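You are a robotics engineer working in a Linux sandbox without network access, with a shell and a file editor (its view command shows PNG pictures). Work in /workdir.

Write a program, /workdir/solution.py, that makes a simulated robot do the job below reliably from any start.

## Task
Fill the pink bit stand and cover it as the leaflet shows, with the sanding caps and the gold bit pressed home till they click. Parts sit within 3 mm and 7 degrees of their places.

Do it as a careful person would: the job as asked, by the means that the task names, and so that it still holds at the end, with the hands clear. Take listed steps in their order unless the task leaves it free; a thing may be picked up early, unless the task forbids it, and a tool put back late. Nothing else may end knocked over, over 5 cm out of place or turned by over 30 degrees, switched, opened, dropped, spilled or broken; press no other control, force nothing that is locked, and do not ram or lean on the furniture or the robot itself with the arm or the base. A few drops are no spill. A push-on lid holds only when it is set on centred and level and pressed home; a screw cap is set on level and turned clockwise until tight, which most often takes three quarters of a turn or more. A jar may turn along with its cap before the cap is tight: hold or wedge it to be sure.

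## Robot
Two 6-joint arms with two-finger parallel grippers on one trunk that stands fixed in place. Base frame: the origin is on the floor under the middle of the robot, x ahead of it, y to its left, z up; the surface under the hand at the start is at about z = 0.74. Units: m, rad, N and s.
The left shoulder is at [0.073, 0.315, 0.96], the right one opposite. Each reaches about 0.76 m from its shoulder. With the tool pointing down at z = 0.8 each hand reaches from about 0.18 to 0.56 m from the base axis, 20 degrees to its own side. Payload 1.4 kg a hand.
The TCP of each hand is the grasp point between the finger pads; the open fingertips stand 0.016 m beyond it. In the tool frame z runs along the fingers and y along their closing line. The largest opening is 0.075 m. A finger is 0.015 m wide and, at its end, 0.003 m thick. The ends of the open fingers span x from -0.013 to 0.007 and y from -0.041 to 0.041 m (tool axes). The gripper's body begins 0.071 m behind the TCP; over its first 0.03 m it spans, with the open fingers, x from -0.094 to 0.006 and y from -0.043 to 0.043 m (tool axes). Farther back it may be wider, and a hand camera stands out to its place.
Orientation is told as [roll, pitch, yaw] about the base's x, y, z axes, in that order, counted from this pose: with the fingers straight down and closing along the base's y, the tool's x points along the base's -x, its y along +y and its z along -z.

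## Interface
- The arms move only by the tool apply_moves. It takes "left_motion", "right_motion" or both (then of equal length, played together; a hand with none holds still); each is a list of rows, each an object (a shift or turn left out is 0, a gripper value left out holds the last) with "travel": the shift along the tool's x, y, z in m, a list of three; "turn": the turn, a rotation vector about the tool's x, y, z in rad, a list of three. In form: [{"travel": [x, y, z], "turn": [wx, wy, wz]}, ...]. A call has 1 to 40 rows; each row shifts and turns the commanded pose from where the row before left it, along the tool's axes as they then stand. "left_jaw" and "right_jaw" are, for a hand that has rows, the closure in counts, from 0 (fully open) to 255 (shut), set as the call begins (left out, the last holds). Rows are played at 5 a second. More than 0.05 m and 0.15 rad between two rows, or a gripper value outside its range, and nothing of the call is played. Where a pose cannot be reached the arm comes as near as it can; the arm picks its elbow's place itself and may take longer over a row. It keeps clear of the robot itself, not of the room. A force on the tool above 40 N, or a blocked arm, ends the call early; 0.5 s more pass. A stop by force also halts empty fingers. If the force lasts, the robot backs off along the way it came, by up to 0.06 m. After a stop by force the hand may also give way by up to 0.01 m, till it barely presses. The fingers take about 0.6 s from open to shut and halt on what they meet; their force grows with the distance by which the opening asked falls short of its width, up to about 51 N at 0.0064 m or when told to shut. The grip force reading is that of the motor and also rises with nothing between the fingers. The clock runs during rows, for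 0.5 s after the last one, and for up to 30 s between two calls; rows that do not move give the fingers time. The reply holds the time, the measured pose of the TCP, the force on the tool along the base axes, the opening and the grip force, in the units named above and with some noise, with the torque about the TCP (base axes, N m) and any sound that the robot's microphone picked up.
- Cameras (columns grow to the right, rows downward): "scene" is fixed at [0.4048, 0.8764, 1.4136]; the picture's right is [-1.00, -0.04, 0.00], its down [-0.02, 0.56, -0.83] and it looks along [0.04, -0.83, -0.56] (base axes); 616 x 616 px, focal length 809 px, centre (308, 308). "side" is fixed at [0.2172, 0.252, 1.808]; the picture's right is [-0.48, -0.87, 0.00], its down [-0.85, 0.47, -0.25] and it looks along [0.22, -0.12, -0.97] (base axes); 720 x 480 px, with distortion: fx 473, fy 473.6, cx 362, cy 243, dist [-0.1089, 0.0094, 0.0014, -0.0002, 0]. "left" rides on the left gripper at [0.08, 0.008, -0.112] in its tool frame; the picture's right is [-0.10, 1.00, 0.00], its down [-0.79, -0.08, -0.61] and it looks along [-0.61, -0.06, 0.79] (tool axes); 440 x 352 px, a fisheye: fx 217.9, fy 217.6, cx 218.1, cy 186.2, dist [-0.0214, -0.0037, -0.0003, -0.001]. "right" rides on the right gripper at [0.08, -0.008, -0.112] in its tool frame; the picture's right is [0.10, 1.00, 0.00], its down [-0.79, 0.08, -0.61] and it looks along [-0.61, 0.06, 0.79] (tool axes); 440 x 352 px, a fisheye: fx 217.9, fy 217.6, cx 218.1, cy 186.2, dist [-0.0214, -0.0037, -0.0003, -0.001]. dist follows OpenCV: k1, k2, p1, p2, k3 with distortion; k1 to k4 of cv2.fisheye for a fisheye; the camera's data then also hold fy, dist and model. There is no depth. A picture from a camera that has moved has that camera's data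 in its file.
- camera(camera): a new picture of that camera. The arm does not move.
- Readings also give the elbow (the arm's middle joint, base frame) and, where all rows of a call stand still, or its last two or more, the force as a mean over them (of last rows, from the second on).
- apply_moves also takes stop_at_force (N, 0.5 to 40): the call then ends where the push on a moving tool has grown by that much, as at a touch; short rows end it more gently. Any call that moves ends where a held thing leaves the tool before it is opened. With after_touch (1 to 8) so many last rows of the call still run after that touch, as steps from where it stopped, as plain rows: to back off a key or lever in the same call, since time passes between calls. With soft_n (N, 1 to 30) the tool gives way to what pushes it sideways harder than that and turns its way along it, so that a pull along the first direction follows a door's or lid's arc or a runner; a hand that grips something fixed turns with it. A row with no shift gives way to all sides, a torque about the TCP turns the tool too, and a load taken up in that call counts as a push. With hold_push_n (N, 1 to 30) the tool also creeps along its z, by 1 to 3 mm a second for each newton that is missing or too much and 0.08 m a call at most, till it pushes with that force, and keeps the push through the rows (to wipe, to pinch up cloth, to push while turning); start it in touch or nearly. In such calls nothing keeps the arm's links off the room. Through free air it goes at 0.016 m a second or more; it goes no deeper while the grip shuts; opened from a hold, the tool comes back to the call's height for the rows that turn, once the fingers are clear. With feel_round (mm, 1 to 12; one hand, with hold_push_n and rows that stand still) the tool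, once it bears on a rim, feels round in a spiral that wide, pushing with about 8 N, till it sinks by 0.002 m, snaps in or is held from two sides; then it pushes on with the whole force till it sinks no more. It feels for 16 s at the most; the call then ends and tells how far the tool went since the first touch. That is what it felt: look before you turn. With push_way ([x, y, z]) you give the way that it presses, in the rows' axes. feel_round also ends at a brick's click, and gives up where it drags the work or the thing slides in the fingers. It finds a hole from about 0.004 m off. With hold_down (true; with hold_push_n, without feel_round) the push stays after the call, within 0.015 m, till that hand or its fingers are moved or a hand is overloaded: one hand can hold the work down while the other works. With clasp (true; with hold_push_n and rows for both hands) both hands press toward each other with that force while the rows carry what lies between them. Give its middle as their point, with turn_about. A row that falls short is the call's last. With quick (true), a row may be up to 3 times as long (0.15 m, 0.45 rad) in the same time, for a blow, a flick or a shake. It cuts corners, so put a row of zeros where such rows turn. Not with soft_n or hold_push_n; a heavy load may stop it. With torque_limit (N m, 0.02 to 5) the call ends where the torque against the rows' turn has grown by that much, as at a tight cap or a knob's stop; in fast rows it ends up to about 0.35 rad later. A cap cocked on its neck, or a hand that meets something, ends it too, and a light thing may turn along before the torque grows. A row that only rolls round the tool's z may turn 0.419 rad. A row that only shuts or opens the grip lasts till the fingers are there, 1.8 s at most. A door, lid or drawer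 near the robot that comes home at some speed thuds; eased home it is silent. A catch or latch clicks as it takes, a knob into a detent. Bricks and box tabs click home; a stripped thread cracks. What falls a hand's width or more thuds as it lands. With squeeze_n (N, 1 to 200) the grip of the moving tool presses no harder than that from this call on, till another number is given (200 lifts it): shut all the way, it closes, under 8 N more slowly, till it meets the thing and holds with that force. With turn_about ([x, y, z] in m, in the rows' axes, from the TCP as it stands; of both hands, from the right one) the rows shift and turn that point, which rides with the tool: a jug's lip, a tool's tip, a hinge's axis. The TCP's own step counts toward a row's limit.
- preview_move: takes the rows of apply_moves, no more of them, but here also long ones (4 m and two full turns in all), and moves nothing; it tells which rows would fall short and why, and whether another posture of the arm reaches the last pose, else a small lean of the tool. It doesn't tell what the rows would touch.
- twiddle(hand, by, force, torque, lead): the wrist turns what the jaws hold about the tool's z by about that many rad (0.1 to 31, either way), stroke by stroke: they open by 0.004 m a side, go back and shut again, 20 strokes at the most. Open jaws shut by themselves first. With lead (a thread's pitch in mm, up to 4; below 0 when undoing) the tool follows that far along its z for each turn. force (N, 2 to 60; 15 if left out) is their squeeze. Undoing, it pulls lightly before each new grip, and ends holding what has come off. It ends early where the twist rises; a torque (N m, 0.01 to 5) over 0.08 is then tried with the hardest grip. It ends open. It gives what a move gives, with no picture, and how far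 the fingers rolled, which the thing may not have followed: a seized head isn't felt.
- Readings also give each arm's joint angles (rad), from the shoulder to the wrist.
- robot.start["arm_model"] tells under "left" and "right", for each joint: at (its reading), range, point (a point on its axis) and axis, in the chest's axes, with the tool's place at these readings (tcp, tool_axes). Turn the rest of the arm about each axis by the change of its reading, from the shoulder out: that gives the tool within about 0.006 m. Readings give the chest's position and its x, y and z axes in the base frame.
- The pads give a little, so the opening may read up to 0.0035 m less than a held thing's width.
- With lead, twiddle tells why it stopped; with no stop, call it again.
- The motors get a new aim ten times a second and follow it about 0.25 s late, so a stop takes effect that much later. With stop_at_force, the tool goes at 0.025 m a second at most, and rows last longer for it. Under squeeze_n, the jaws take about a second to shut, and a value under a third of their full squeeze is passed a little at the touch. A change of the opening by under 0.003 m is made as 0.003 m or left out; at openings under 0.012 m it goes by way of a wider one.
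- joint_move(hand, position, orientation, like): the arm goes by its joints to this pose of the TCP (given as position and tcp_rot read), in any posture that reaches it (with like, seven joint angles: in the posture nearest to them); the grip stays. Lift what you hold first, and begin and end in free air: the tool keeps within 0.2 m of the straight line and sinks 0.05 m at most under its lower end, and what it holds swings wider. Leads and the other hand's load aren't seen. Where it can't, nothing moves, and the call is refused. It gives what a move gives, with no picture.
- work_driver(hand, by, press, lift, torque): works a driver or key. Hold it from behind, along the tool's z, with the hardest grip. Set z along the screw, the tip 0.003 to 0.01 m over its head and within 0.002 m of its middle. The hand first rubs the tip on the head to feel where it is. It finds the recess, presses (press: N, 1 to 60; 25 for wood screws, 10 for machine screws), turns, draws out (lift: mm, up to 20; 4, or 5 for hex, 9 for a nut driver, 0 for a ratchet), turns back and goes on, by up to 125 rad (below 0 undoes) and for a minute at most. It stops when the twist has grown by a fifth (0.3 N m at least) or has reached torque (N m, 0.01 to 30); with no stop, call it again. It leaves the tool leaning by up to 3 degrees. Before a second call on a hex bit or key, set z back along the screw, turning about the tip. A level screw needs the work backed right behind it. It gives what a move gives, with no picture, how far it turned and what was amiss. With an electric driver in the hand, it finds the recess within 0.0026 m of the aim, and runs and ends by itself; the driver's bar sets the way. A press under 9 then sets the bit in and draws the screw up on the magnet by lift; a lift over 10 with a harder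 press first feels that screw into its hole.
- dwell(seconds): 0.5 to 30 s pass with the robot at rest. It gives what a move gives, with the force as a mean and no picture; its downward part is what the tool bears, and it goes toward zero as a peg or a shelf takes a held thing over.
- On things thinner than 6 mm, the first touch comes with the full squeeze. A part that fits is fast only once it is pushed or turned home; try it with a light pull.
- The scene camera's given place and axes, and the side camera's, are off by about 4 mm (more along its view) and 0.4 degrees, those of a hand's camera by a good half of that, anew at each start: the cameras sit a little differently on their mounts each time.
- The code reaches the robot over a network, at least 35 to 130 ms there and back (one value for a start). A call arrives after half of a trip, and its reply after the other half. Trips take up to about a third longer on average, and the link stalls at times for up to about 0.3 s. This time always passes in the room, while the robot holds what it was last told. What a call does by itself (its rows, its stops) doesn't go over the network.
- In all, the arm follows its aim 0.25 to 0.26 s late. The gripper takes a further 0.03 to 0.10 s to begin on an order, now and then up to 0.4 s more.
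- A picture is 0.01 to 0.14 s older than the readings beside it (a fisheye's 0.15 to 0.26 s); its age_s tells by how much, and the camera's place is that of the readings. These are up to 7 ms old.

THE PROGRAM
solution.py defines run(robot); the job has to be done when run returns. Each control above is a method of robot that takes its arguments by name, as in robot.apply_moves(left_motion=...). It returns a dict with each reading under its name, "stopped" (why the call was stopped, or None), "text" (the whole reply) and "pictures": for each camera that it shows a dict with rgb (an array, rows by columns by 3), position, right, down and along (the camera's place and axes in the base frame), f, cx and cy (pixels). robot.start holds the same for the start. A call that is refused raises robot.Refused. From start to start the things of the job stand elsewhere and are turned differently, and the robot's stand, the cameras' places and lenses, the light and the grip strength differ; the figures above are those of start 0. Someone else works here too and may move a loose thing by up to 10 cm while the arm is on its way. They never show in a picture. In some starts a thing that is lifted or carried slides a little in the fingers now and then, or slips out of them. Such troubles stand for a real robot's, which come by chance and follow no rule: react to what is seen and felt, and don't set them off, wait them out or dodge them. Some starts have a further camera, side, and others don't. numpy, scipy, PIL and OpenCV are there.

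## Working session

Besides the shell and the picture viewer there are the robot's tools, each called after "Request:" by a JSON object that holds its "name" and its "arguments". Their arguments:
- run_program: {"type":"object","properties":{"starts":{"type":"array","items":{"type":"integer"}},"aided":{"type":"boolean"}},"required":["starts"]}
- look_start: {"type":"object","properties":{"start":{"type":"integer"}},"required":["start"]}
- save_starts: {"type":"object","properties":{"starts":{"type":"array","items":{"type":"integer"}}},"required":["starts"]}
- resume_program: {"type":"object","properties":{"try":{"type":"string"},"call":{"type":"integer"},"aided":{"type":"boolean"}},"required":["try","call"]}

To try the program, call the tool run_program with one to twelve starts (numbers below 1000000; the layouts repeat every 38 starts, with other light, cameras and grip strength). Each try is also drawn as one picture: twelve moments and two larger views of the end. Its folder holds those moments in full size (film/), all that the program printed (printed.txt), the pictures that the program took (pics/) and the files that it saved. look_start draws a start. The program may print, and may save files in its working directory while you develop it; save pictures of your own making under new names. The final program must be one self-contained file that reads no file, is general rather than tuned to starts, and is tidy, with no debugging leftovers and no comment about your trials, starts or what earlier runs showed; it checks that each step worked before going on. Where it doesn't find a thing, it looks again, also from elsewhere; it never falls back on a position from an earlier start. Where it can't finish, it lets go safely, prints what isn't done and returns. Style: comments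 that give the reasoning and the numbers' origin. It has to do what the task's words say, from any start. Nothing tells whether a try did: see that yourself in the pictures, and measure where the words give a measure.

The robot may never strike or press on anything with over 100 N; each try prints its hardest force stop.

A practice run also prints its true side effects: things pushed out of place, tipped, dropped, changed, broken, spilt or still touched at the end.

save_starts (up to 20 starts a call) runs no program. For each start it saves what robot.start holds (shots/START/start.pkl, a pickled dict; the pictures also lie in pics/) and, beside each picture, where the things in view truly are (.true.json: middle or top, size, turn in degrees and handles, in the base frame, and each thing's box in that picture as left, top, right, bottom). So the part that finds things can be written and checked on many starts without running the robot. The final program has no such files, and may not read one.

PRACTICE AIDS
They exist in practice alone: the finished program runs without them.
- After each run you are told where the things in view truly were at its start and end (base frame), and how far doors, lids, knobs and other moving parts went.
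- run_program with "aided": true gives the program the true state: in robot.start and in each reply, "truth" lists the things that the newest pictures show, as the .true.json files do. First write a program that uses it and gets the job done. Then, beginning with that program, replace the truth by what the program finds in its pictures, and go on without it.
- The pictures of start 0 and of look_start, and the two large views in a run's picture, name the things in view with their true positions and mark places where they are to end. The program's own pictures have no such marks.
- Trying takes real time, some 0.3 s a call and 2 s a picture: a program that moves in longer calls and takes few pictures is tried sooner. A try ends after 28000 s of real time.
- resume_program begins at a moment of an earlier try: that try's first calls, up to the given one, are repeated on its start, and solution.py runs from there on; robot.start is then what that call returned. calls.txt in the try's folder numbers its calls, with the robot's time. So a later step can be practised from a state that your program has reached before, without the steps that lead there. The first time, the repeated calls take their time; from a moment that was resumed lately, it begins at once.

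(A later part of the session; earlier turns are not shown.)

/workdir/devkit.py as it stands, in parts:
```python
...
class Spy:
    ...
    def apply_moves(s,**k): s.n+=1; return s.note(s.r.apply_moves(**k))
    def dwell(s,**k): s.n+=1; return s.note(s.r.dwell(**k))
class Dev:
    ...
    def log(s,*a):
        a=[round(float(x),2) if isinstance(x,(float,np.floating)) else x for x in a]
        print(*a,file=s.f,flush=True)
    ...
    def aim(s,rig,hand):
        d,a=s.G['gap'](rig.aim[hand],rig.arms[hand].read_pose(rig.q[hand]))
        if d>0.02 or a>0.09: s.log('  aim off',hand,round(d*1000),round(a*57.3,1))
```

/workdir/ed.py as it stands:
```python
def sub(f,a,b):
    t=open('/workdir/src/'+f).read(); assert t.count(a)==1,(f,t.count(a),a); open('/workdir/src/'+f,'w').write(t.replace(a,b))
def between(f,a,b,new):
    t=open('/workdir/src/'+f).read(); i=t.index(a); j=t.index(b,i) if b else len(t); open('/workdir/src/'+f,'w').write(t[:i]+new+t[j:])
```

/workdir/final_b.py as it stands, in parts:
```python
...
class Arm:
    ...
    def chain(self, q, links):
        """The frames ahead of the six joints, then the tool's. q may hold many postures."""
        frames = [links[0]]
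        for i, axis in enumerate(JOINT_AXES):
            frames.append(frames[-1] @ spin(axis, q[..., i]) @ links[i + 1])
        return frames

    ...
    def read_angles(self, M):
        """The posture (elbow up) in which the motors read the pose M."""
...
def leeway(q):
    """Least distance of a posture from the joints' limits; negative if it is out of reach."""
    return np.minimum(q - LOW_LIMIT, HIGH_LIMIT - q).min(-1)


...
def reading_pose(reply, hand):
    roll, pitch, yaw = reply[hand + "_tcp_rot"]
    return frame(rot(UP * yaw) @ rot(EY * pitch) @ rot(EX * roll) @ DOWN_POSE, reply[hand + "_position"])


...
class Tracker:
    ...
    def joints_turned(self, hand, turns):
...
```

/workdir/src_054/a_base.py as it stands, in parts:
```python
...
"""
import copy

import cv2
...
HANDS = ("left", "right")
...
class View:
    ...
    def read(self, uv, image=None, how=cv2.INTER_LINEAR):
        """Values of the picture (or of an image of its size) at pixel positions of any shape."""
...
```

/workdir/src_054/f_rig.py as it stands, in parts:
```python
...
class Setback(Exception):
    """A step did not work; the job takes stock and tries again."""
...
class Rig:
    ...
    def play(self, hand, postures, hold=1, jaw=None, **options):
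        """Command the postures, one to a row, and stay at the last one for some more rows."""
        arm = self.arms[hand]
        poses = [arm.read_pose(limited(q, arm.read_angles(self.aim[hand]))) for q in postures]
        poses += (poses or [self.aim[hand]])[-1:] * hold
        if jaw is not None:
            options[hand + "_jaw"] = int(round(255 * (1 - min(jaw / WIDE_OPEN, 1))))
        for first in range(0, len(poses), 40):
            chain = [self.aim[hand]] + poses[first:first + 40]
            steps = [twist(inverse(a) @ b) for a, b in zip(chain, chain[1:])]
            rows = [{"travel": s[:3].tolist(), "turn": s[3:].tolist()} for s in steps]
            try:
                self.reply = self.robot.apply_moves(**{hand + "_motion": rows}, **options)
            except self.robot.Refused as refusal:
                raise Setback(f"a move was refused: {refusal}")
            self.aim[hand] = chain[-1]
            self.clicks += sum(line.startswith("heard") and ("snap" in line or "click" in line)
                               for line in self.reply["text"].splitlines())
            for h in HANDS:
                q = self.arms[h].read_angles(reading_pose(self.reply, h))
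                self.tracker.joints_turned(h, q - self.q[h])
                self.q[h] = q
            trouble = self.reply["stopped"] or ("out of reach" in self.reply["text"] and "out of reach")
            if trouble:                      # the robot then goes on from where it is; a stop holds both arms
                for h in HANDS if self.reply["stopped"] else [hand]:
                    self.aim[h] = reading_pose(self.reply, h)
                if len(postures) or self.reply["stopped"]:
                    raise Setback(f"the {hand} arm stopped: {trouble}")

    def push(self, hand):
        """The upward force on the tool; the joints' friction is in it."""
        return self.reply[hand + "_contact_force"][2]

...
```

```bash
cd /workdir; cat src/h_plan.py; cat t_draws.py
```

```text
from g_parts import *


# ---------------------------------------------------------------- planning a grasp
# Each way to do a step gets a risk, a rough chance of trouble, and the least risky is taken.
# A bit that lies flat can be carried straight to its hole only if it happens to point the right
# way: the hand has to lean back by 35 degrees to take it and forward by 55 to stand it up. Any other
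# is first laid out on the bare end of the table, pointing that way.

SPINS = np.arange(0, 360, 10) * DEG
SLANTS = np.arange(-35, 66, 5) * DEG       # those at which a hand can hold a part upright
THUMB = np.array([0.0018, 0, TIP])         # the middle of the shut fingertips
PINCH = np.array([0, 0, 0.012])            # the point of the tool that has to be exact in a grasp
LET_GO = 6 * MM                            # the jaws open by this much to release a part
RUN_UP = 20 * MM                           # a push begins this far off, which leaves room for the fingers' flare


class Plan:
    """A hand at a pose, open by so much, round a part of that width whose frame in the tool's is held."""

    def __init__(self, risk=np.inf, hand=None, pose=None, opening=None, held=None, width=None):
        self.risk, self.hand, self.pose, self.opening, self.held, self.width = risk, hand, pose, opening, held, width
        self.wedged, self.pin = False, None        # for a wedged bit, how the other hand holds the tray


def held_frames(slant, skew, height, x, depth):
    """Frames of a part in the tool's. slant is the angle from the fingers' direction to its foot, toward
    the camera, and skew its angle to the pads; the point at that height of its axis is at (x, 0, depth)."""
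    M = spin(1, slant + np.pi) @ spin(0, skew)
    M[..., :3, 3] = np.stack(np.broadcast_arrays(x, 0, depth), -1) - np.asarray(height)[..., None] * M[..., :3, 2]
    return M


def slant_of(held):
    return np.arctan2(-held[..., 0, 2], -held[..., 2, 2])


def nearness(clearance):
    """Risk of passing a thing this closely, when place and motion are each good to a millimetre."""
    return np.where(clearance > 0, 0.25 * np.exp(-np.maximum(clearance, 0) / (1.4 * MM)), 0.25 - clearance / (12 * MM))


def pose_risks(arm, poses, opening, fixed, loose, lifts=(0,)):
    """Risk of having a hand in each pose, and at some heights over it, among things that give way
    and things that do not. What cannot be done at all has a risk over 1, which grows with the fault."""
    opening = np.broadcast_to(opening, len(poses))
    height = height_of_hand(poses, opening)
    risk = 0.15 * nearness(height) + np.maximum(-height, 0) / (3 * MM) + 8 * np.maximum(poses[:, 2, 2] + 0.42, 0)
    hopeful = risk < 3
    risk[~hopeful] += 2
    at = np.flatnonzero(hopeful)
    raised = np.repeat(poses[None, at], len(lifts), 0)
    raised[..., 2, 3] += np.array(lifts)[:, None]
    free = leeway(arm.angles(raised[::max(len(lifts) - 1, 1)], 1)).min(0)
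    risk[at] += 0.04 * np.exp(-np.maximum(free, 0) / 0.15) + 10 * np.clip(0.07 - free, 0, 0.2)
    at, raised = at[free > -0.1], raised[:, free > -0.1]
    hard, soft = (room.clearance(raised.reshape(-1, 4, 4), np.tile(opening[at], len(lifts)), 0.008)
                  .reshape(len(lifts), -1).min(0) for room in (fixed, loose))
    risk[at] += 0.7 * nearness(hard) + np.maximum(-hard, 0) / (4 * MM) + nearness(soft)
    return risk


def way_down(part):
    """Heights over a grasp or a goal at which the hand is checked; from the last it is clear of the part."""
    return np.array([0, 0.15, 0.35, 0.65, 1]) * max(0.034, 0.65 * part.length)


def grip_risks(part, slant, skew, height, x, depth):
    """How surely the pads close on a part: (risk, its frame once they have squared it, its width)."""
    by_ends = np.abs(skew) > 55 * DEG
    held = held_frames(slant, np.sign(skew) * by_ends * np.pi / 2, height, x, depth)
    inside = within_pad(carry_all(held, part.heights[:, None] * UP))
    # The pads may meet what lies up to 1.5 mm outside them, and can count on what is as far inside.
    radius = np.where(inside > -1.5 * MM, part.radii, 0).max(1)
    inside = np.where(part.radii > radius[:, None] - 0.4 * MM, inside, -0.01)
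    length, deepest = np.clip(inside / (1.5 * MM), 0, 1).sum(1), inside.max(1)
    balls = part.balls(np.eye(4))
    fouled = (balls[:, 3] - finger_distance(carry_all(held, balls[:, :3]), 2 * radius[:, None] + MM)).max(1)
    by_sides = (0.2 * np.exp(-length / 3) + np.maximum(fouled, 0) / (4 * MM) + 0.03 * (radius < 2 * MM)
                + 0.22 * skew ** 2)
    ends = within_pad(carry_all(held_frames(slant, skew, height, x, depth), np.outer([0, part.length], UP))).min(1)
    deepest = np.where(by_ends, ends, deepest)
    risk = np.where(by_ends, (0.04 if part.is_cap else 0.14) + 0.3 * (np.abs(skew) - np.pi / 2) ** 2, by_sides)
    risk += 0.35 * np.exp(-np.maximum(deepest, 0) / (1.3 * MM)) + np.maximum(-deepest, 0) / (3 * MM)
    held[by_ends, 1, 3] = -held[by_ends, 1, 2] * part.length / 2
    return risk, held, np.where(by_ends, part.length, 2 * radius)


def goal_plan(arm, goal, held, width, fixed, loose, lifts):
    """Poses and risks, for every turn about its axis, of bringing a part in some holds to its goal."""
    poses = goal @ spin(2, SPINS) @ inverse_all(held)[..., None, :, :]
    fixed, loose = fixed.near(goal[:3, 3], 0.3), loose.near(goal[:3, 3], 0.3)
    risks = pose_risks(arm, poses.reshape(-1, 4, 4), width + LET_GO, fixed, loose, lifts)
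    return poses, risks.reshape(poses.shape[:-2])


def goal_risks(arm, part, goal, fixed, loose):
    """What each slant risks at the goal. The more a hand leans, the more it slips sideways as it pushes."""
    held = held_frames(SLANTS, 0 * SLANTS, part.waist + 0 * SLANTS, 0, 0.011)
    risks = goal_plan(arm, goal, held, 2 * part.radius, fixed, loose, way_down(part)[::4])[1]
    return risks.min(1) + 0.04 * SLANTS ** 2


def laying_rise(slant):
    """The least angle at which a part held at this slant can be let go over the table."""
    middle = np.where(slant > 0, 100 * DEG, -80 * DEG)
    return np.maximum(np.abs(slant - middle) - 45 * DEG, 0)


def breed(risks_of, genes, low, high, scale):
    """The least risky genes within bounds: the best of each round have children that differ from them
    by less and less."""
    for k, size in enumerate(np.geomspace(1, 0.1, 9)):
        risks = risks_of(genes)
        order = np.argsort(risks)[:max(40 - 6 * k, 5)]
        shape = (170, len(scale))
        changes = size * scale * RANDOM.normal(size=shape) * (RANDOM.random(shape) < 0.6)
        genes = np.r_[genes[order], np.clip(np.resize(genes[order], shape) + changes, low, high)]
    return risks[order[0]], genes[:1]


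def hopeful(arm, poses, most=600):
    """Most poses drawn at random are plainly out of the question; these are the numbers of the best."""
    keep = np.flatnonzero((poses[:, 2, 2] < -0.42) & (height_of_hand(poses, 0.02) > -5 * MM))
    return keep[np.argsort(-np.minimum(leeway(arm.angles(poses[keep], 1)), 0.07), kind="stable")[:most]]


def best_grasp(arm, hand, part, onward, fixed, loose, tried, firm):
    """The least risky way for a hand to take a part. onward gives what each slant risks at the goal;
    with None the part is only to be laid down elsewhere. tried are poses that failed. For a firm pull
    the pads have to reach past the head's lower end, as it creeps out of them a little."""
    M = part.frame()
    fixed, loose = fixed.near(part.centre, 0.22), loose.near(part.centre, 0.22)
    neighbours = loose.balls[norm(loose.balls[:, None] - part.balls()).min(1) > 0]

    def poses_of(genes):
        return M @ spin(2, genes[:, 5]) @ inverse_all(held_frames(*genes[:, :5].T))

    def risks_of(genes):
        slant, skew, poses = genes[:, 0], genes[:, 1], poses_of(genes)
        risk, held, width = grip_risks(part, *genes[:, :5].T)
        opening = np.minimum(width + genes[:, 6], WIDE_OPEN)
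        risk += pose_risks(arm, poses, opening, fixed, loose, way_down(part))
        others = carry_all(inverse_all(poses), neighbours[:, :3])            # would they be pinched along with it?
        caught = np.minimum(within_pad(others) + neighbours[:, 3], opening[:, None] / 2 - np.abs(others[..., 1]))
        risk += 0.3 * np.clip(caught.max(1, initial=-1) / (2 * MM) + 0.3, 0, 1)
        if onward is None:
            risk += 0.12 * laying_rise(slant_of(held)) * (np.abs(skew) < 55 * DEG)
        else:                              # its foot has to stand out, and the head must not swing
            risk += np.interp(slant, SLANTS, onward) + (width < 3 * MM)
            risk += 0.1 * np.clip(1 + within_pad(held[:, :3, 3]) / (4 * MM), 0, 3)
        if firm:
            head = carry_all(held, np.outer(part.profile[0, 0] + np.array([1, 8]) * MM, UP))
            risk += 40 * np.maximum(4 * MM - within_pad(head).min(1), 0) + 0.1 * slant ** 2 + np.abs(skew)
        for pose in tried:
            risk += 0.1 * np.exp(-np.abs(poses - pose)[:, :3].reshape(len(poses), -1).sum(1) / 0.8)
        return risk

    # Genes: slant, skew, height, x, depth, turn about the part's axis, and what the jaws open beyond it.
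    low = np.array([-4, -np.pi / 2, 2 * MM, -6 * MM, 3 * MM, -4, 4 * MM])
    high = np.array([4, np.pi / 2, part.length - 2 * MM, 5 * MM, 15.5 * MM, 4, 24 * MM])
    if onward is not None:
        low[:3] = SLANTS[0], 0, max(part.profile[0, 0] + 2 * MM, part.waist - 10 * MM)
        high[:3] = SLANTS[-1], 0, min(high[2], part.waist + 10 * MM)
    genes = RANDOM.uniform(low, high, (5000, 7))
    genes[:, 3:5] = RANDOM.uniform((-1 * MM, 10 * MM), (3 * MM, 14 * MM), (len(genes), 2))
    if onward is None:
        genes[::3, 1] *= 0.2
        genes[1::3, 1:3] = np.c_[np.sign(genes[1::3, 1]) * np.pi / 2, 0 * genes[1::3, 1] + part.length / 2]
    genes = genes[hopeful(arm, poses_of(genes))]
    if not len(genes):
        return Plan()
    risk, best = breed(risks_of, genes, low, high, np.array([0.2, 0.2, 3 * MM, 1.5 * MM, 1.5 * MM, 0.2, 4 * MM]))
    _, held, width = grip_risks(part, *best[:, :5].T)
    return Plan(risk, hand, poses_of(best)[0], min(width[0] + best[0, 6], WIDE_OPEN), held[0], width[0])


def best_pin(arm, hand, tray, part, fixed, loose):
    """How shut fingertips can hold the tray down and leave the other hand room to pull at a part."""
    base, block = TRAY_BOXES
    bit = carry(inverse(tray), part.centre)[:2]
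    puller = np.c_[part.centre - HAND_BALLS[:3, 2:3] * UP, HAND_BALLS[:3, 3]]

    def poses_of(genes):
        x, y, azimuth, tilt, roll = genes.T
        poses = placed(tool_axes(azimuth, tilt) @ spin(2, roll), carry(tray, np.c_[x, y, 0 * x]), THUMB)
        floor = np.where(x > block.low[0] + 10 * MM, TRAY_TOP, base.high[2])          # the block or the ledge
        poses[:, 2, 3] += floor + 4 * MM - (carry_all(poses, SHUT_HAND[:12])[..., 2].min(1) - TABLE)
        return poses

    def risks_of(genes):
        poses, edges = poses_of(genes), np.array([base.low[:2], base.high[:2]])
        # The tray would tip about the edge from which the fingertips have the worst lever against the pull.
        lever = ((genes[:, None, :2] - edges) / (bit - edges)).min((1, 2))
        q = arm.angles(poses, 1)
        crowded = np.maximum(0.012 - ball_gap(arm_balls(arm, q), puller), 0)
        return (pose_risks(arm, poses, 0, fixed, loose, (0, 0.008, 0.02, 0.04)) + 0.6 * (1 - lever) ** 2
                + 0.05 * genes[:, 3] ** 2 + 12 * crowded + 0.4 * np.maximum(0.3 - leeway(q), 0))

    # Genes: x and y on the tray, azimuth, tilt, and the roll about the fingers.
    ahead = bearing(hand, part.centre)
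    low = np.r_[base.low[:2] + 10 * MM, ahead - 1.2, 0, -2]
    high = np.r_[block.high[:2] - 10 * MM, ahead + 1.2, 62 * DEG, 2]
    genes = RANDOM.uniform(low, high, (6000, 5))
    genes = genes[hopeful(arm, poses_of(genes))]
    if not len(genes):
        return Plan()
    risk, best = breed(risks_of, genes, low, high, np.array([8 * MM, 8 * MM, 0.15, 0.08, 0.2]))
    return Plan(risk, hand, poses_of(best)[0], 0)


def best_push(arm, hand, tray, home, room):
    """How shut fingertips can push at a wall of the tray's block so that it gets nearer its home, clear of
    all else: (plan, the stroke). What is left of the way counts as a risk, with 0.1 m for a radian.
    Pushed off its middle, the tray turns as if its friction sat 0.07 m from there."""
    way = np.r_[(home - tray)[:2, 3], twist(inverse(tray) @ home)[5]]
    rim, itself = box_balls(TRAY_BOXES[0], 0.015)[:, :3], Room([box.at(tray) for box in TRAY_BOXES])
    apart = min(room.distance(carry(tray, rim)).min(), 0.02)

    def pushes_of(genes):
        """The tool's first poses, and from the tray's middle the points pushed at and the ways pushed."""
        turns = spin(2, np.round(genes[:, 0]) * np.pi / 2)
        lever = (genes[:, 1:2] * turns[:, :3, 1] - turns[:, :3, 0]) * TRAY_BOXES[1].high @ tray[:3, :3].T
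        inward = unit(turns[:, :3, 0] @ tray[:3, :3].T * (1, 1, 0))
        poses = placed(tool_axes(genes[:, 3], genes[:, 4]), tray[:3, 3] + lever - RUN_UP * inward, THUMB)
        poses[:, 2, 3] += 0.011 - height_of_hand(poses, 0)           # halfway between ledge and top
        return poses, lever, inward

    def risks_of(genes):
        poses, lever, inward = pushes_of(genes)
        stroke = genes[:, 2:3] * inward
        turn = cross(lever, stroke)[:, 2] / (0.07 ** 2 + norm(lever) ** 2)
        risk = pose_risks(arm, poses, 0, itself, Room(), (0, 0.04)) + 0.05 * genes[:, 4] ** 2
        for share in (0, 0.5, 1):
            turns = spin(2, share * turn)
            swung = np.einsum("nij,nj->ni", turns[:, :3, :3], lever)
            trays = placed(turns @ tray, tray[:3, 3] + lever - swung + share * stroke)
            hands = placed(poses, poses[:, :3, 3] + share * (stroke + RUN_UP * inward))
            risk += pose_risks(arm, hands, 0, room, Room(), (0, 0.04))
            risk += 50 * np.maximum(apart - room.distance(carry_all(trays, rim)).min(1), 0)
        return risk + 3 * norm((np.c_[(trays - tray)[:, :2, 3], turn] - way) * (1, 1, 0.1))

    # Genes: the wall, the place along it, the stroke's length, and the hand's azimuth and tilt.
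    ahead = bearing(hand, tray[:3, 3])
    low, high = np.array([-0.5, -0.75, 0, ahead - 1.5, 0]), np.array([3.5, 0.75, 0.05, ahead + 1.5, 40 * DEG])
    risk, best = breed(risks_of, RANDOM.uniform(low, high, (500, 5)), low, high, (high - low) / 8)
    poses, _, inward = pushes_of(best)
    return Plan(risk, hand, poses[0], 0), (RUN_UP + best[0, 2]) * inward[0]


def lying_frames(part, places, headings, rise):
    """Frames of a part with its middle over the places, rising by an angle, just clear of the table."""
    turns = spin(2, headings) @ spin(1, np.pi / 2 - rise)
    middles = places + UP * (0.8 * MM - (part.skin @ turns[0, 2, :3]).min())
    return placed(np.tile(turns, (len(places), 1, 1)), np.repeat(middles, len(turns), 0), UP * part.middle)


def best_lay(arms, grasp, part, onward, fixed, loose, marks):
    """Where to lay a held part so that a hand can take it leaning back: (plan, the part's frame).
    onward gives, by hand, what that risks at the goal."""
    side = 1 if grasp.hand == "left" else -1
    places = grid([0.27, 0.31, 0.35], side * np.arange(-0.1, 0.46, 0.05), TABLE).reshape(-1, 3)
    headings = np.arange(0, 360, 20) * DEG
    flat = lying_frames(part, places, headings, 0)
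    leaning = flat @ inverse(held_frames(55 * DEG, 0, part.waist, 0, 0.0135))
    later = np.min([risk + pose_risks(arms[hand], leaning, 0.025, fixed, loose) for hand, risk in onward.items()], 0)
    # It should lie well apart from all else, so that it is easy to see and may roll a little.
    beads = carry_all(flat, part.balls(np.eye(4))[:, :3])
    apart = np.minimum(fixed.distance(beads), loose.distance(beads)).min(1)
    later = np.minimum(later, 1) + 0.3 * np.exp(-apart / 0.025)
    # But far from the landmarks, a camera's place is known only to some 5 mm.
    later += 0.8 * np.maximum(norm(flat[:, None, :3, 3] - marks).min(1) - 0.25, 0)
    order = np.argsort(later + 0.03 * RANDOM.random(len(later)))[:100]
    best, opening = (Plan(), None), min(grasp.width + LET_GO, WIDE_OPEN)
    for rise in np.array([0, 25, -25, 50, -50]) * DEG:           # let go at an angle, it falls over by itself
        if 0.12 * abs(rise) + later[order].min() < best[0].risk:
            frames = lying_frames(part, places, headings, rise)[order]
            poses = (frames[:, None] @ spin(2, SPINS) @ inverse(grasp.held)).reshape(-1, 4, 4)
            drop = np.maximum(1.5 * MM - height_of_hand(poses, opening), 0)
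            poses[:, 2, 3] += drop
            risks = pose_risks(arms[grasp.hand], poses, opening, fixed, loose) + drop / (80 * MM) + 0.12 * abs(rise)
            risks += np.repeat(later[order], len(SPINS))
            risks += 2 * np.maximum(np.abs(poses[:, 2, 1]) - 0.5, 0)         # it would rest on the lower finger
            i = risks.argmin()
            if risks[i] < best[0].risk:
                best = Plan(risks[i], grasp.hand, poses[i], opening, grasp.held, grasp.width), frames[i // len(SPINS)]
    return best
import glob,re,numpy as np
for f in sorted(glob.glob('runs/04[78]_start*/log.txt')+glob.glob('runs/05[5-9]_start*/log.txt')+glob.glob('runs/06*_start*/log.txt')):
    L=open(f).read().splitlines(); cur=None; out=[]
    for l in L:
        if l.startswith('take'): cur=dict(name=' '.join(l.split()[1:3]),rows=[],pin=None,slant=re.search(r'slant (-?\d+)',l).group(1),z=re.search(r'z (\[.*?\])',l).group(1),fail=''); out.append(cur)
        elif l.startswith('pin ') and cur: cur['pin']=l.split()[1]
        elif l.startswith('draw t') and cur:
            m=re.search(r'draw t (\d+) ahead (\S+) drawn (\S+) F (\[.*?\]) pin (\S+) op (\S+) tilt (\S+) true (\[.*?\]|None) (\S+)',l)
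            if m and m.group(8)!='None': cur['rows'].append([float(m.group(1)),float(m.group(2)),float(m.group(3)),*eval(m.group(4)),*(np.array(eval(m.group(8)))*1000),float(m.group(9))])
        elif 'SETBACK' in l and cur and cur['rows'] and not cur['fail'] and not cur.get('g'): cur['fail']=l[14:70]
        elif ('gauge' in l or l.startswith('=====')) and cur: cur['g']=1
    for c in out:
        if c['rows']:
            R=np.array(c['rows']); low=R[R[:,8]-R[0,8]<14]
            print(f[5:-8].ljust(14),c['name'].ljust(14),'pin',c['pin'],'sl',c['slant'],'n',len(R),'nstuck',len(low),'rise %.0f'%(R[-1,8]-R[0,8]),'drawn %.0f'%R[-1,2],'drift',(low[-1,6:8]-R[0,6:8]).round(),'tilt %d/%d'%(R[0,9],low[:,9].max()),'Fmin %.0f'%R[:,5].min(),'lift %.0f'%R[:,1].max(),'at',R[0,6:8].round(),c['fail'][-30:])
```

```bash
cd /workdir; cp -r src src_055; python - <<'EOF'
from ed import *
between('f_rig.py','''            try:
                self.reply = self.robot.apply_moves(''','''    def push(self, hand):''','''            try:
                self.note(self.robot.apply_moves(**{hand + "_motion": rows}, **options))
            except self.robot.Refused as refusal:
                raise Setback(f"a move was refused: {refusal}")
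            self.aim[hand], stopped = chain[-1], self.reply["stopped"]
            if stopped or "out of reach" in self.reply["text"]:
                self.halt(HANDS if stopped else [hand])        # a stop holds both arms
                if stopped or len(postures):
                    raise Setback(f"the {hand} arm stopped: {stopped or 'out of reach'}")

    def note(self, reply):
        """Take in the readings and sounds that a move returns."""
        self.reply = reply
        self.clicks += sum(line.startswith("heard") and ("snap" in line or "click" in line)
                           for line in reply["text"].splitlines())
        for hand in HANDS:
            q = self.arms[hand].read_angles(reading_pose(reply, hand))
            self.tracker.joints_turned(hand, q - self.q[hand])
            self.q[hand] = q

    def halt(self, hands):
        """After a stop the robot goes on from where it was in mid-motion, which for a loaded arm may be
        20 mm and 3 degrees from what it then reports. A move by the joints to the reported pose makes
        the command known again. It is left out at a joint's limit, where it might take another posture."""
        reply = self.reply
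        for hand in hands:
            self.aim[hand] = reading_pose(reply, hand)
            if leeway(self.arms[hand].read_angles(self.aim[hand])) > 0:
                with contextlib.suppress(self.robot.Refused):
                    self.note(self.robot.joint_move(hand=hand, position=reply[hand + "_position"],
                                                    orientation=reply[hand + "_tcp_rot"],
                                                    like=reply[hand + "_joint angles"]))

''')
sub('a_base.py','import copy\n','import contextlib\nimport copy\n')
t=open('devkit.py').read()
t=t.replace("    def dwell(s,**k)","    def joint_move(s,**k):\n        s.n+=1\n        try: r=s.note(s.r.joint_move(**k))\n        except s.Refused as e: s.D.log('   joint_move refused',e); raise\n        s.D.log('   joint_move',k['hand'],(np.array(r[k['hand']+'_position'])-k['position'])*1000,np.degrees(np.array(r[k['hand']+'_joint angles'])-k['like'])); return r\n    def dwell(s,**k)")
open('devkit.py','w').write(t)
EOF
cat ed.py; sed -n 55,105p src/f_rig.py; sed -n 260,465p src/j_scene.py
```

```text
def sub(f,a,b):
    t=open('/workdir/src/'+f).read(); assert t.count(a)==1,(f,t.count(a),a); open('/workdir/src/'+f,'w').write(t.replace(a,b))
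def between(f,a,b,new):
    t=open('/workdir/src/'+f).read(); i=t.index(a); j=t.index(b,i) if b else len(t); open('/workdir/src/'+f,'w').write(t[:i]+new+t[j:])
        self.q = {hand: self.arms[hand].read_angles(self.aim[hand]) for hand in HANDS}
        self.gain = {hand: np.ones(3) for hand in HANDS}
        self.clicks = 0                    # how many have been heard
        for hand in HANDS:
            self.arms[hand].mount = inverse(self.aim[hand]) @ View(hand, robot.start["pictures"][hand]).told
        self.tracker.apply(0)

    def pose(self, hand):
        return self.arms[hand].pose(self.q[hand])

    def opening(self, hand):
        return max(round(self.reply[hand + "_opening"], 4), 1e-4)

    def play(self, hand, postures, hold=1, jaw=None, **options):
        """Command the postures, one to a row, and stay at the last one for some more rows."""
        arm = self.arms[hand]
        poses = [arm.read_pose(limited(q, arm.read_angles(self.aim[hand]))) for q in postures]
        poses += (poses or [self.aim[hand]])[-1:] * hold
        if jaw is not None:
            options[hand + "_jaw"] = int(round(255 * (1 - min(jaw / WIDE_OPEN, 1))))
        for first in range(0, len(poses), 40):
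            chain = [self.aim[hand]] + poses[first:first + 40]
            steps = [twist(inverse(a) @ b) for a, b in zip(chain, chain[1:])]
            rows = [{"travel": s[:3].tolist(), "turn": s[3:].tolist()} for s in steps]
            try:
                self.note(self.robot.apply_moves(**{hand + "_motion": rows}, **options))
            except self.robot.Refused as refusal:
                raise Setback(f"a move was refused: {refusal}")
            self.aim[hand], stopped = chain[-1], self.reply["stopped"]
            if stopped or "out of reach" in self.reply["text"]:
                self.halt(HANDS if stopped else [hand])        # a stop holds both arms
                if stopped or len(postures):
                    raise Setback(f"the {hand} arm stopped: {stopped or 'out of reach'}")

    def note(self, reply):
        """Take in the readings and sounds that a move returns."""
        self.reply = reply
        self.clicks += sum(line.startswith("heard") and ("snap" in line or "click" in line)
                           for line in reply["text"].splitlines())
        for hand in HANDS:
            q = self.arms[hand].read_angles(reading_pose(reply, hand))
            self.tracker.joints_turned(hand, q - self.q[hand])
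            self.q[hand] = q

    def halt(self, hands):
        """After a stop the robot goes on from where it was in mid-motion, which for a loaded arm may be
        20 mm and 3 degrees from what it then reports. A move by the joints to the reported pose makes
        the command known again. It is left out at a joint's limit, where it might take another posture."""
        reply = self.reply
        for hand in hands:
            self.aim[hand] = reading_pose(reply, hand)
        stray = self.parts["handpiece"].centre is None and self.parts["handpiece"].last is not None
        room.boxes.append(Box((0.33, -0.7, 0), (0.9, 0.7, TABLE + (0.11 if stray else 0.025))))
        if stray:
            room.boxes += [Box(mouth - 0.045, mouth + (0.045, 0.045, 0.1)) for mouth in self.mouths()]
        poses, sight = rig.viewpoints(hand, target, room, distances)
        if not len(poses):
            poses, sight = rig.viewpoints(hand, target, room, WIDE)
        if not len(poses):
            return []
        lines = target - sight[:, None] * np.geomspace(0.08, 0.6, 10)[:, None]
        hidden = np.any(self.room("cover").near(target, 0.2).distance(lines) < MM, 1)
        way, postures = unit(sight), rig.arms[hand].angles(poses)
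        worth = (-1.2 * np.log(norm(sight)) - 0.7 * hidden - 0.7 * np.abs(np.arcsin(-way[:, 2]) - steep)
                 + 0.15 * RANDOM.random(len(poses)))
        views, novelty = [], np.ones(len(poses))
        for _ in range(count + 3):
            i = np.argmax(worth + 1.3 * novelty - 0.08 * np.abs(postures - rig.q[hand]).max(1))
            novelty = np.minimum(novelty, angle(way, way[i]))
            if attempt(rig.travel, hand, poses[i], room, NO_LOAD, jaw):
                views.append(self.look(hand, marks))
            if len(views) == count:
                break
        return views

    def mouths(self):
        """The middles of the rims of the handpiece's holder and of its cup."""
        return np.array([carry(self.tracker.body("plate"), (*HOLDER[:2], HOLDER_BOX.high[2])),
                         carry(self.tracker.body("stand"), CUP)])

    def spots(self, near):
        return SPOTS[np.argsort(norm(SPOTS[:, :2] - near[:2]))]

    def rough_place(self, name):
        """Where a landmark last was, or else where the fixed camera shows it, which is good to some 3 cm.
        If an arm hides it from there, the search begins in the middle of the room in which it may be."""
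        if name in self.tracker.anchor:
            return self.tracker.body(name)[:3, 3]
        view, room = View("scene", self.rig.robot.camera(camera="scene")["pictures"]["scene"]), UNSEEN[name]
        view.balance(np.ones(3))
        seen = (M[:3, 3] for M in LANDMARKS[name][1](view) if room.distance(M[:3, 3]) < 0)
        return next(seen, np.r_[(room.low + room.high)[:2] / 2, TABLE])

    def find_landmark(self, name, hand=None, **options):
        """Two pictures of a landmark from afar, at first where it seems to be, then anywhere."""
        first = self.rough_place(name)
        DEV.log("rough", name, first.round(3).tolist())  #DEV
        marks = [m for m in LANDMARKS if m == name or m in ("tray", *self.marks) and m in self.tracker.anchor]
        for spot in [first, first, *self.spots(first)]:
            views = self.scan(spot, 2, WIDE, marks, hand if spot is first else None, 60 * DEG, **options)
            if any(name in view.marks for view in views):
                return views
        raise Setback("the " + name + " is not to be seen")

    def survey(self):
        """Find everything. The first pictures are taken with open jaws, which place the cameras."""
        for hand in HANDS:
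            self.stow(hand)
        views = self.find_landmark("tray", "left", jaw=WIDE_OPEN) + self.find_landmark("stand", "left", jaw=WIDE_OPEN)
        others = [view for name in ("stand", "plate", "cover")
                  for view in self.find_landmark(name, "right", jaw=WIDE_OPEN)]
        edge = find_leaflet(views + others)
        self.leaflet = FAR_SIDE if edge is None else LEAFLET.at(edge)
        self.survey_parts(views)
        self.tray_home = self.surveyed

    def survey_parts(self, views=()):
        """The parts are in the tray or spilt round it."""
        middle = self.tracker.body("tray")[:3, 3] + UP * 0.015
        views = [*views, *self.scan(middle, 6, (0.18, 0.2, 0.23), hand="left")]
        self.update([view for view in views if "tray" in view.marks], middle, 0.19)
        self.surveyed = self.tracker.body("tray")

    def update(self, views, centre, reach, wanted=None, passed=()):
        """Take in what some views show within reach of a point, but for places already passed over. The
        rings have the bits' colours, the cover's frame has a brush's, and it tints what is behind it."""
        misleading = [carry(self.tracker.body("stand"), hole + 0.009 * circle(12)) for hole in HOLES.values()]
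        cover = [box.at(self.tracker.body("cover")).corners(9) for box in LANDMARK_BOXES["cover"]]
        views = [view.without(misleading, 0).without(cover, 5) for view in views]
        boxes, passed = self.boxes(), np.reshape([(*place, 8 * MM) for place in passed], (-1, 4))
        low, high = np.r_[centre[:2] - reach, TABLE + 3 * MM], np.r_[centre[:2] + reach, TABLE + 0.06]
        for colour in COLOURS[BACKGROUNDS:]:
            group = [p for p in self.parts.values() if p.colour == colour and p.name not in self.seats
                     and (p.centre is None or norm((p.centre - centre)[:2]) < reach - 0.01)]
            doubtful = [p for p in group if p.centre is None or p is wanted or not self.unmoved(p, views, boxes)]
            if doubtful:
                found = find_parts(views, boxes, group, low, high, np.r_[self.balls(*group), passed], self.ghosts)
                for part in group:
                    if part in found:
                        part.take_fit(found[part], boxes)
                        DEV.fit(part, found[part], self)  #DEV
                    elif part.centre is not None:
                        DEV.log("lost", part.name)  #DEV
                        part.lose(part.centre)

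    def unmoved(self, part, views, boxes):
        fit = Fit(part, Patches(views, part.centre, part.colour, boxes, NO_LOAD), part.centre, part.axis, MM, 0.05)
        return fit.visible < 0.4 or fit.merit > FAIR_FIT + 0.1 and norm(fit.centre - part.centre) < 2.5 * MM

    def inspect(self, part):
        """Look closely at a part and its neighbours, and from more sides if it fits poorly."""
        views = []
        for _ in range(2):
            views += self.scan(part.centre, 3)
            by_tray = part.axis[2] > 0.6 or norm(part.centre - self.tracker.body("tray")[:3, 3]) < 0.11
            if by_tray and not any("tray" in view.marks for view in views):
                self.find_landmark("tray")
            self.update(views, part.centre, 0.06, part)
            if part.centre is None or part.merit > GOOD_FIT:
                return

    def locate(self, part):
        """Look afresh at a part; search the table if it is not where it was. A poor likeness may be a
        shadow, so it serves only if the search finds no better."""
        self.follow_tray()
        near = next(p for p in (part.centre, part.last, self.tracker.body("tray")[:3, 3]) if p is not None)
        poor = []
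        for spot in [near, near, *self.spots(near)]:
            if part.centre is None:
                views = self.scan(spot, 4 if spot is near else 3, (0.2, 0.23, 0.26))
                self.update(views, spot, 0.15, passed=[centre for _, centre, _ in poor])
            if part.centre is not None:
                self.inspect(part)
            if not self.follow_tray() and part.centre is not None:
                if part.merit > GOOD_FIT:
                    return
                poor.append((part.merit, part.centre, part.axis))
                DEV.log("poor", part.name, part.merit)  #DEV
                part.lose(near)
        if not poor:
            raise Setback("the " + part.name + " is not to be found")
        part.merit, part.centre, part.axis = max(poor, key=lambda likeness: likeness[0])

    def follow_tray(self):
        """If the tray has moved, so has what was in and round it. Returns whether that was so."""
        moved = not alike(self.surveyed, self.tracker.body("tray"))
        if moved:
            self.survey_parts()
        return moved

    def locate_collet(self, mark, top, hand=None):
        """The middle of the handpiece's top, which is near a point in a landmark's frame, or None."""
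        marks = self.marks if mark == "stand" else ("tray", "stand", "plate")
        for again in (False, True):
            if again:
                self.find_landmark(mark, hand)
            views = self.scan(carry(self.tracker.body(mark), top), 3, CLOSE, marks, hand, 45 * DEG)
            found = find_collet(views, carry(self.tracker.body(mark), top), 9 * MM)
            if found is not None:
                return found

    def locate_handpiece(self):
        """It is in its holder at first. Once it has left that, it may stand or lie anywhere."""
        part = self.parts["handpiece"]
        top = self.locate_collet("plate", HOLDER + UP * part.length) if part.last is None else None
        if top is not None:
            return part.put(frame(None, top - UP * part.length))
        near = part.last if part.centre is None else part.centre
        stages = [(0.15, WIDE), (0.02, (0.18, 0.2, 0.23))]
        searches = [(spot, stages) for spot in [near, near, *self.spots(near)]]
        searches[1:1] = [(mouth + UP * 0.03, stages[1:]) for mouth in self.mouths()]
        for spot, looks in searches:
            part.lose(near)
            for reach, distances in looks:
                views = self.scan(spot, 4, distances, list(LANDMARKS))
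                # It may stand in the holder or the cup, so only the broad boxes count as solid.
                boxes = [box for box in self.boxes() if box.high[0] - box.low[0] > 0.04] + [self.leaflet]
                found = find_handpiece(views, part, boxes, self.mouths(), spot, reach)
                if found is None:
                    break
                part.centre, part.axis = found
                spot = part.centre
            else:
                return
        part.lose(near)
        raise Setback("the handpiece is not to be found")

    def recheck(self, part, hand):
        """From over a part, just before the hand goes down: by how much it lies off, as this hand sees it."""
        view = self.look(hand)
        if part.colour not in PALETTE:
            return np.zeros(3)
        patches = Patches([view], part.centre, part.colour, self.boxes("cover"), NO_LOAD)
        if not patches.views:
            return np.zeros(3)
        steps = np.arange(-4, 4.1, 0.4) * MM
        shifts = grid(steps, steps, 0).reshape(-1, 3)
        head, _, visible = patches.judge(part, part.centre + shifts, np.tile(part.axis, (len(shifts), 1)))
        quality = head / (visible + 0.05) + 0.3
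        i = np.argmax(quality - (norm(shifts) / (10 * MM)) ** 2)
        DEV.log("recheck", round(quality[i], 2), round(visible[i] / patches.weight[0], 2), shifts[i] / MM, view.marks)  #DEV
        if visible[i] < 0.6 * patches.weight[0]:
            return np.zeros(3)
        if quality[i] < 0.12:
            raise Setback("the " + part.name + " is no longer where it was")
        return 0.7 * shifts[i] * (quality[i] > FAIR_FIT)

    def seat_error(self, part, seat, views, within):
        """How far a part is from a seat in the stand (its frame there), or None if it is not about."""
        goal = self.tracker.body("stand") @ seat
        centre, boxes = carry(goal, UP * part.middle), self.boxes("cover")
        patches = Patches(views, centre, part.colour, boxes, NO_LOAD)
        fits = [Fit(part, patches, centre + UP * height, UP, 0.3 * within, 0.06) for height in (0, 5 * MM)]
        fit = max(fits, key=lambda fit: fit.score)
        DEV.log("seat", part.name, round(fit.merit, 2), round(fit.quality, 2), round(fit.visible, 2), (fit.centre - centre) / MM, round(angle(fit.axis, UP) / DEG))  #DEV
        if fit.quality > FAIR_FIT and norm((fit.centre - centre)[:2]) < within and fit.axis[2] > 0.9:
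            return fit.centre - centre
```

```bash
cd /workdir; grep -n "fit orange\|options\|SETBACK\|<<" runs/055_start2001/log.txt | head -40 | cut -c1-200; cat src/i_gauge.py | sed -n 1,60p
```

```text
22:  fit orange m0.51 [496, 73, 779] [0.0, 0.0, 1.0] err [-1.3 -0.6 -0.7] tilt 0
40:  fit orange m0.67 [497, 73, 779] [0.0, 0.0, 1.0] err [-0.8 -0.2 -0.7] tilt 0
41:options [(np.float64(0.01), 'orange', True)]
53:   << 62 ['heard: thud', 'stopped in row 13 (right hand): the held thing left the tool; the commanded pose is now the measured one'] stopped in row 13 (right hand): the held thing left the tool; th
54:!!!!! SETBACK the right arm stopped: stopped in row 13 (right hand): the held thing left the tool; the commanded pose is now the measured one
60:options [(np.float64(0.04), 'green', True)]
83:options [(np.float64(2.11), 'blue', True), (np.float64(0.16), 'blue', False)]
100:options [(np.float64(0.06), 'blue', True)]
133:  fit orange m0.56 [174, 193, 746] [-0.28, 0.96, 0.0] err [-3.  -2.8 -0. ] tilt 90
137:  fit orange m0.65 [173, 194, 746] [-0.28, 0.96, 0.04] err [-3.8 -2.1 -0.2] tilt 90
138:options [(np.float64(1.83), 'orange', True), (np.float64(1.89), 'orange', False)]
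139:!!!!! SETBACK no way to take the orange
144:  fit orange m0.60 [173, 194, 746] [-0.3, 0.95, 0.01] err [-3.9 -1.9 -0. ] tilt 90
145:options [(np.float64(1.85), 'orange', True), (np.float64(1.9), 'orange', False)]
146:!!!!! SETBACK no way to take the orange
151:  fit orange m0.54 [173, 194, 746] [-0.29, 0.96, 0.02] err [-3.5 -1.6 -0.1] tilt 90
152:options [(np.float64(1.83), 'orange', True), (np.float64(1.89), 'orange', False)]
153:!!!!! SETBACK no way to take the orange
158:  fit orange m0.69 [173, 194, 746] [-0.29, 0.96, 0.03] err [-3.8 -2.2 -0.1] tilt 90
159:options [(np.float64(1.83), 'orange', True), (np.float64(1.89), 'orange', False)]
160:!!!!! SETBACK no way to take the orange
165:  fit orange m0.64 [173, 194, 747] [-0.26, 0.96, 0.1] err [-3.7 -2.2 -0.4] tilt 90
166:options [(np.float64(1.81), 'orange', True), (np.float64(1.94), 'orange', False)]
167:!!!!! SETBACK no way to take the orange
172:  fit orange m0.66 [174, 193, 746] [-0.29, 0.96, 0.01] err [-3.  -2.5 -0. ] tilt 90
173:options [(np.float64(1.83), 'orange', True), (np.float64(1.92), 'orange', False)]
174:!!!!! SETBACK no way to take the orange
179:  fit orange m0.63 [173, 194, 746] [-0.28, 0.96, -0.0] err [-3.5 -1.8  0.1] tilt 90
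180:options [(np.float64(1.83), 'orange', True), (np.float64(1.93), 'orange', False)]
181:!!!!! SETBACK no way to take the orange
186:  fit orange m0.65 [173, 193, 746] [-0.27, 0.96, 0.06] err [-3.5 -2.4 -0.2] tilt 90
187:options [(np.float64(1.83), 'orange', True), (np.float64(1.94), 'orange', False)]
188:!!!!! SETBACK no way to take the orange
194:options [(np.float64(2.12), 'yellow', True), (np.float64(0.25), 'yellow', False)]
211:options [(np.float64(0.06), 'yellow', True)]
236:options [(np.float64(0.58), 'pink', True), (np.float64(0.14), 'pink', False)]
254:options [(np.float64(0.07), 'pink', True)]
277:options [(np.float64(0.14), 'white', True)]
301:options [(np.float64(0.03), 'small mandrel', True)]
307:   << 483 ['stopped in row 1 (left hand): the force on the tool passed its limit at 40 N (the readings are from after the stop); the commanded pose is now the measured one'] stopped in row 1 (left
from h_plan import *


# ---------------------------------------------------------------- a part in the fingers
# The pads centre a part between them, but where it sits along and across them, and at what slant,
# only a look from the side tells. One hand shows it to the other over the bare end of the table.

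GAUGE_POINT = np.array([0.29, 0, 0.92])
# The fingers' side view (mm, x and z in the tool's frame), a mean over many such pictures.
STRAIGHT_SIDE = np.array([(6.5, 8), (6.5, -30)]) * MM
FLARE_SIDE = np.array([(-14.0, 6), (-16, 4), (-23, -4), (-30, -12), (-37.6, -20)]) * MM
PAD_MIDDLE = np.array([0, 0, 0.008])
STEEL = unit([-1, 0, 1])           # metal may be darker or brighter than the wood, but is never as red


def gauge_poses(arms, hand, room):
    """Poses of the hand that shows and the hand that looks, whose camera sights along the closing line.
    Of some places those come first at which it has bare wood behind the part."""
    side = 1 if hand == "left" else -1
    showing = placed(tool_axes(0, 35 * DEG, -side * 50 * DEG), GAUGE_POINT, (0.008, 0, 0.014))
    back = showing[:3, 1] * np.sign(showing[2, 1])
    looking = placed(tool_axes(-side * 30 * DEG, -32 * DEG, side * 35 * DEG), GAUGE_POINT + 0.125 * back,
                     arms[OTHER[hand]].true_mount[:3, 3])
    shifts = grid([0, -0.012], np.arange(-0.12, 0.13, 0.04), 0).reshape(-1, 3)
    sight = GAUGE_POINT + shifts[:, None] - np.arange(0.1, 0.3, 0.02)[:, None] * back
    worth = np.minimum(room.distance(sight).min(1), 0.07) - 0.1 * norm(shifts)
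    return [(shifted(showing, shift), shifted(looking, shift)) for shift in shifts[np.argsort(-worth)[:3]]]


def finger_sides(eye, opening):
    """Outline of both fingers from the side: at each height, the outermost of their four edges. The
    weights see the wood behind them, but hardly the grey ribs on them."""
    edges = []
    for corners, outward in ((STRAIGHT_SIDE, EX), (FLARE_SIDE, -EX)):
        z = np.linspace(corners[0, 1], corners[-1, 1], 21)
        x, y = np.interp(-z, -corners[:, 1], corners[:, 0]), opening / 2 + np.interp(z, FINGER_Z, FINGER_THICK)
        four = np.array([np.stack([x, v + 0 * z, z], 1) for v in (-y, -opening / 2, opening / 2, y)])
        tangent = unit(np.gradient(four[1], axis=0))
        normal = unit(cross(tangent, four[1] - eye))
        normal *= np.sign(normal @ outward)[:, None]
        outermost = np.sum(unit(four - eye) * normal, -1).argmax(0)
        edges.append(Edges(four[outermost, np.arange(len(z))], tangent, normal, unit([-1, 0, 0.6])))
    return Edges(*Edges.join(edges).fields()[:4])


def part_sides(part, eye):
    """Outline of a part (in its own frame, as is the eye) that is seen from the side, against wood."""
    sideways = unit(cross(UP, eye))
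    nearward = cross(sideways, UP)
    steel = part.heights < part.profile[0, 0]
    colour = np.array(PALETTE[part.colour], float)
    weight = np.where(steel[:, None], STEEL, tint(colour, WOOD) if part.colour == "gold" else unit(colour - WOOD))
    slope = np.gradient(part.radii, part.heights)
    even = np.abs(slope) < 0.7
    edges = [Edges(part.heights[:, None] * UP + side * part.radii[:, None] * sideways,
                   unit(UP + side * slope[:, None] * sideways), side * sideways, weight).only(even) for side in (-1, 1)]
    # Of the foot's circle the half shows that lies outermost as the eye sees it.
    c = np.linspace(-0.6, 0.6, 9)[:, None]
    foot = part.radii[0] * (c * sideways - np.sign(eye[2]) * np.sqrt(1 - c * c) * -nearward)
    return Edges.join([Edges(*Edges.join(edges).fields()[:4]), Edges(foot, sideways, -UP, weight[0])])
```

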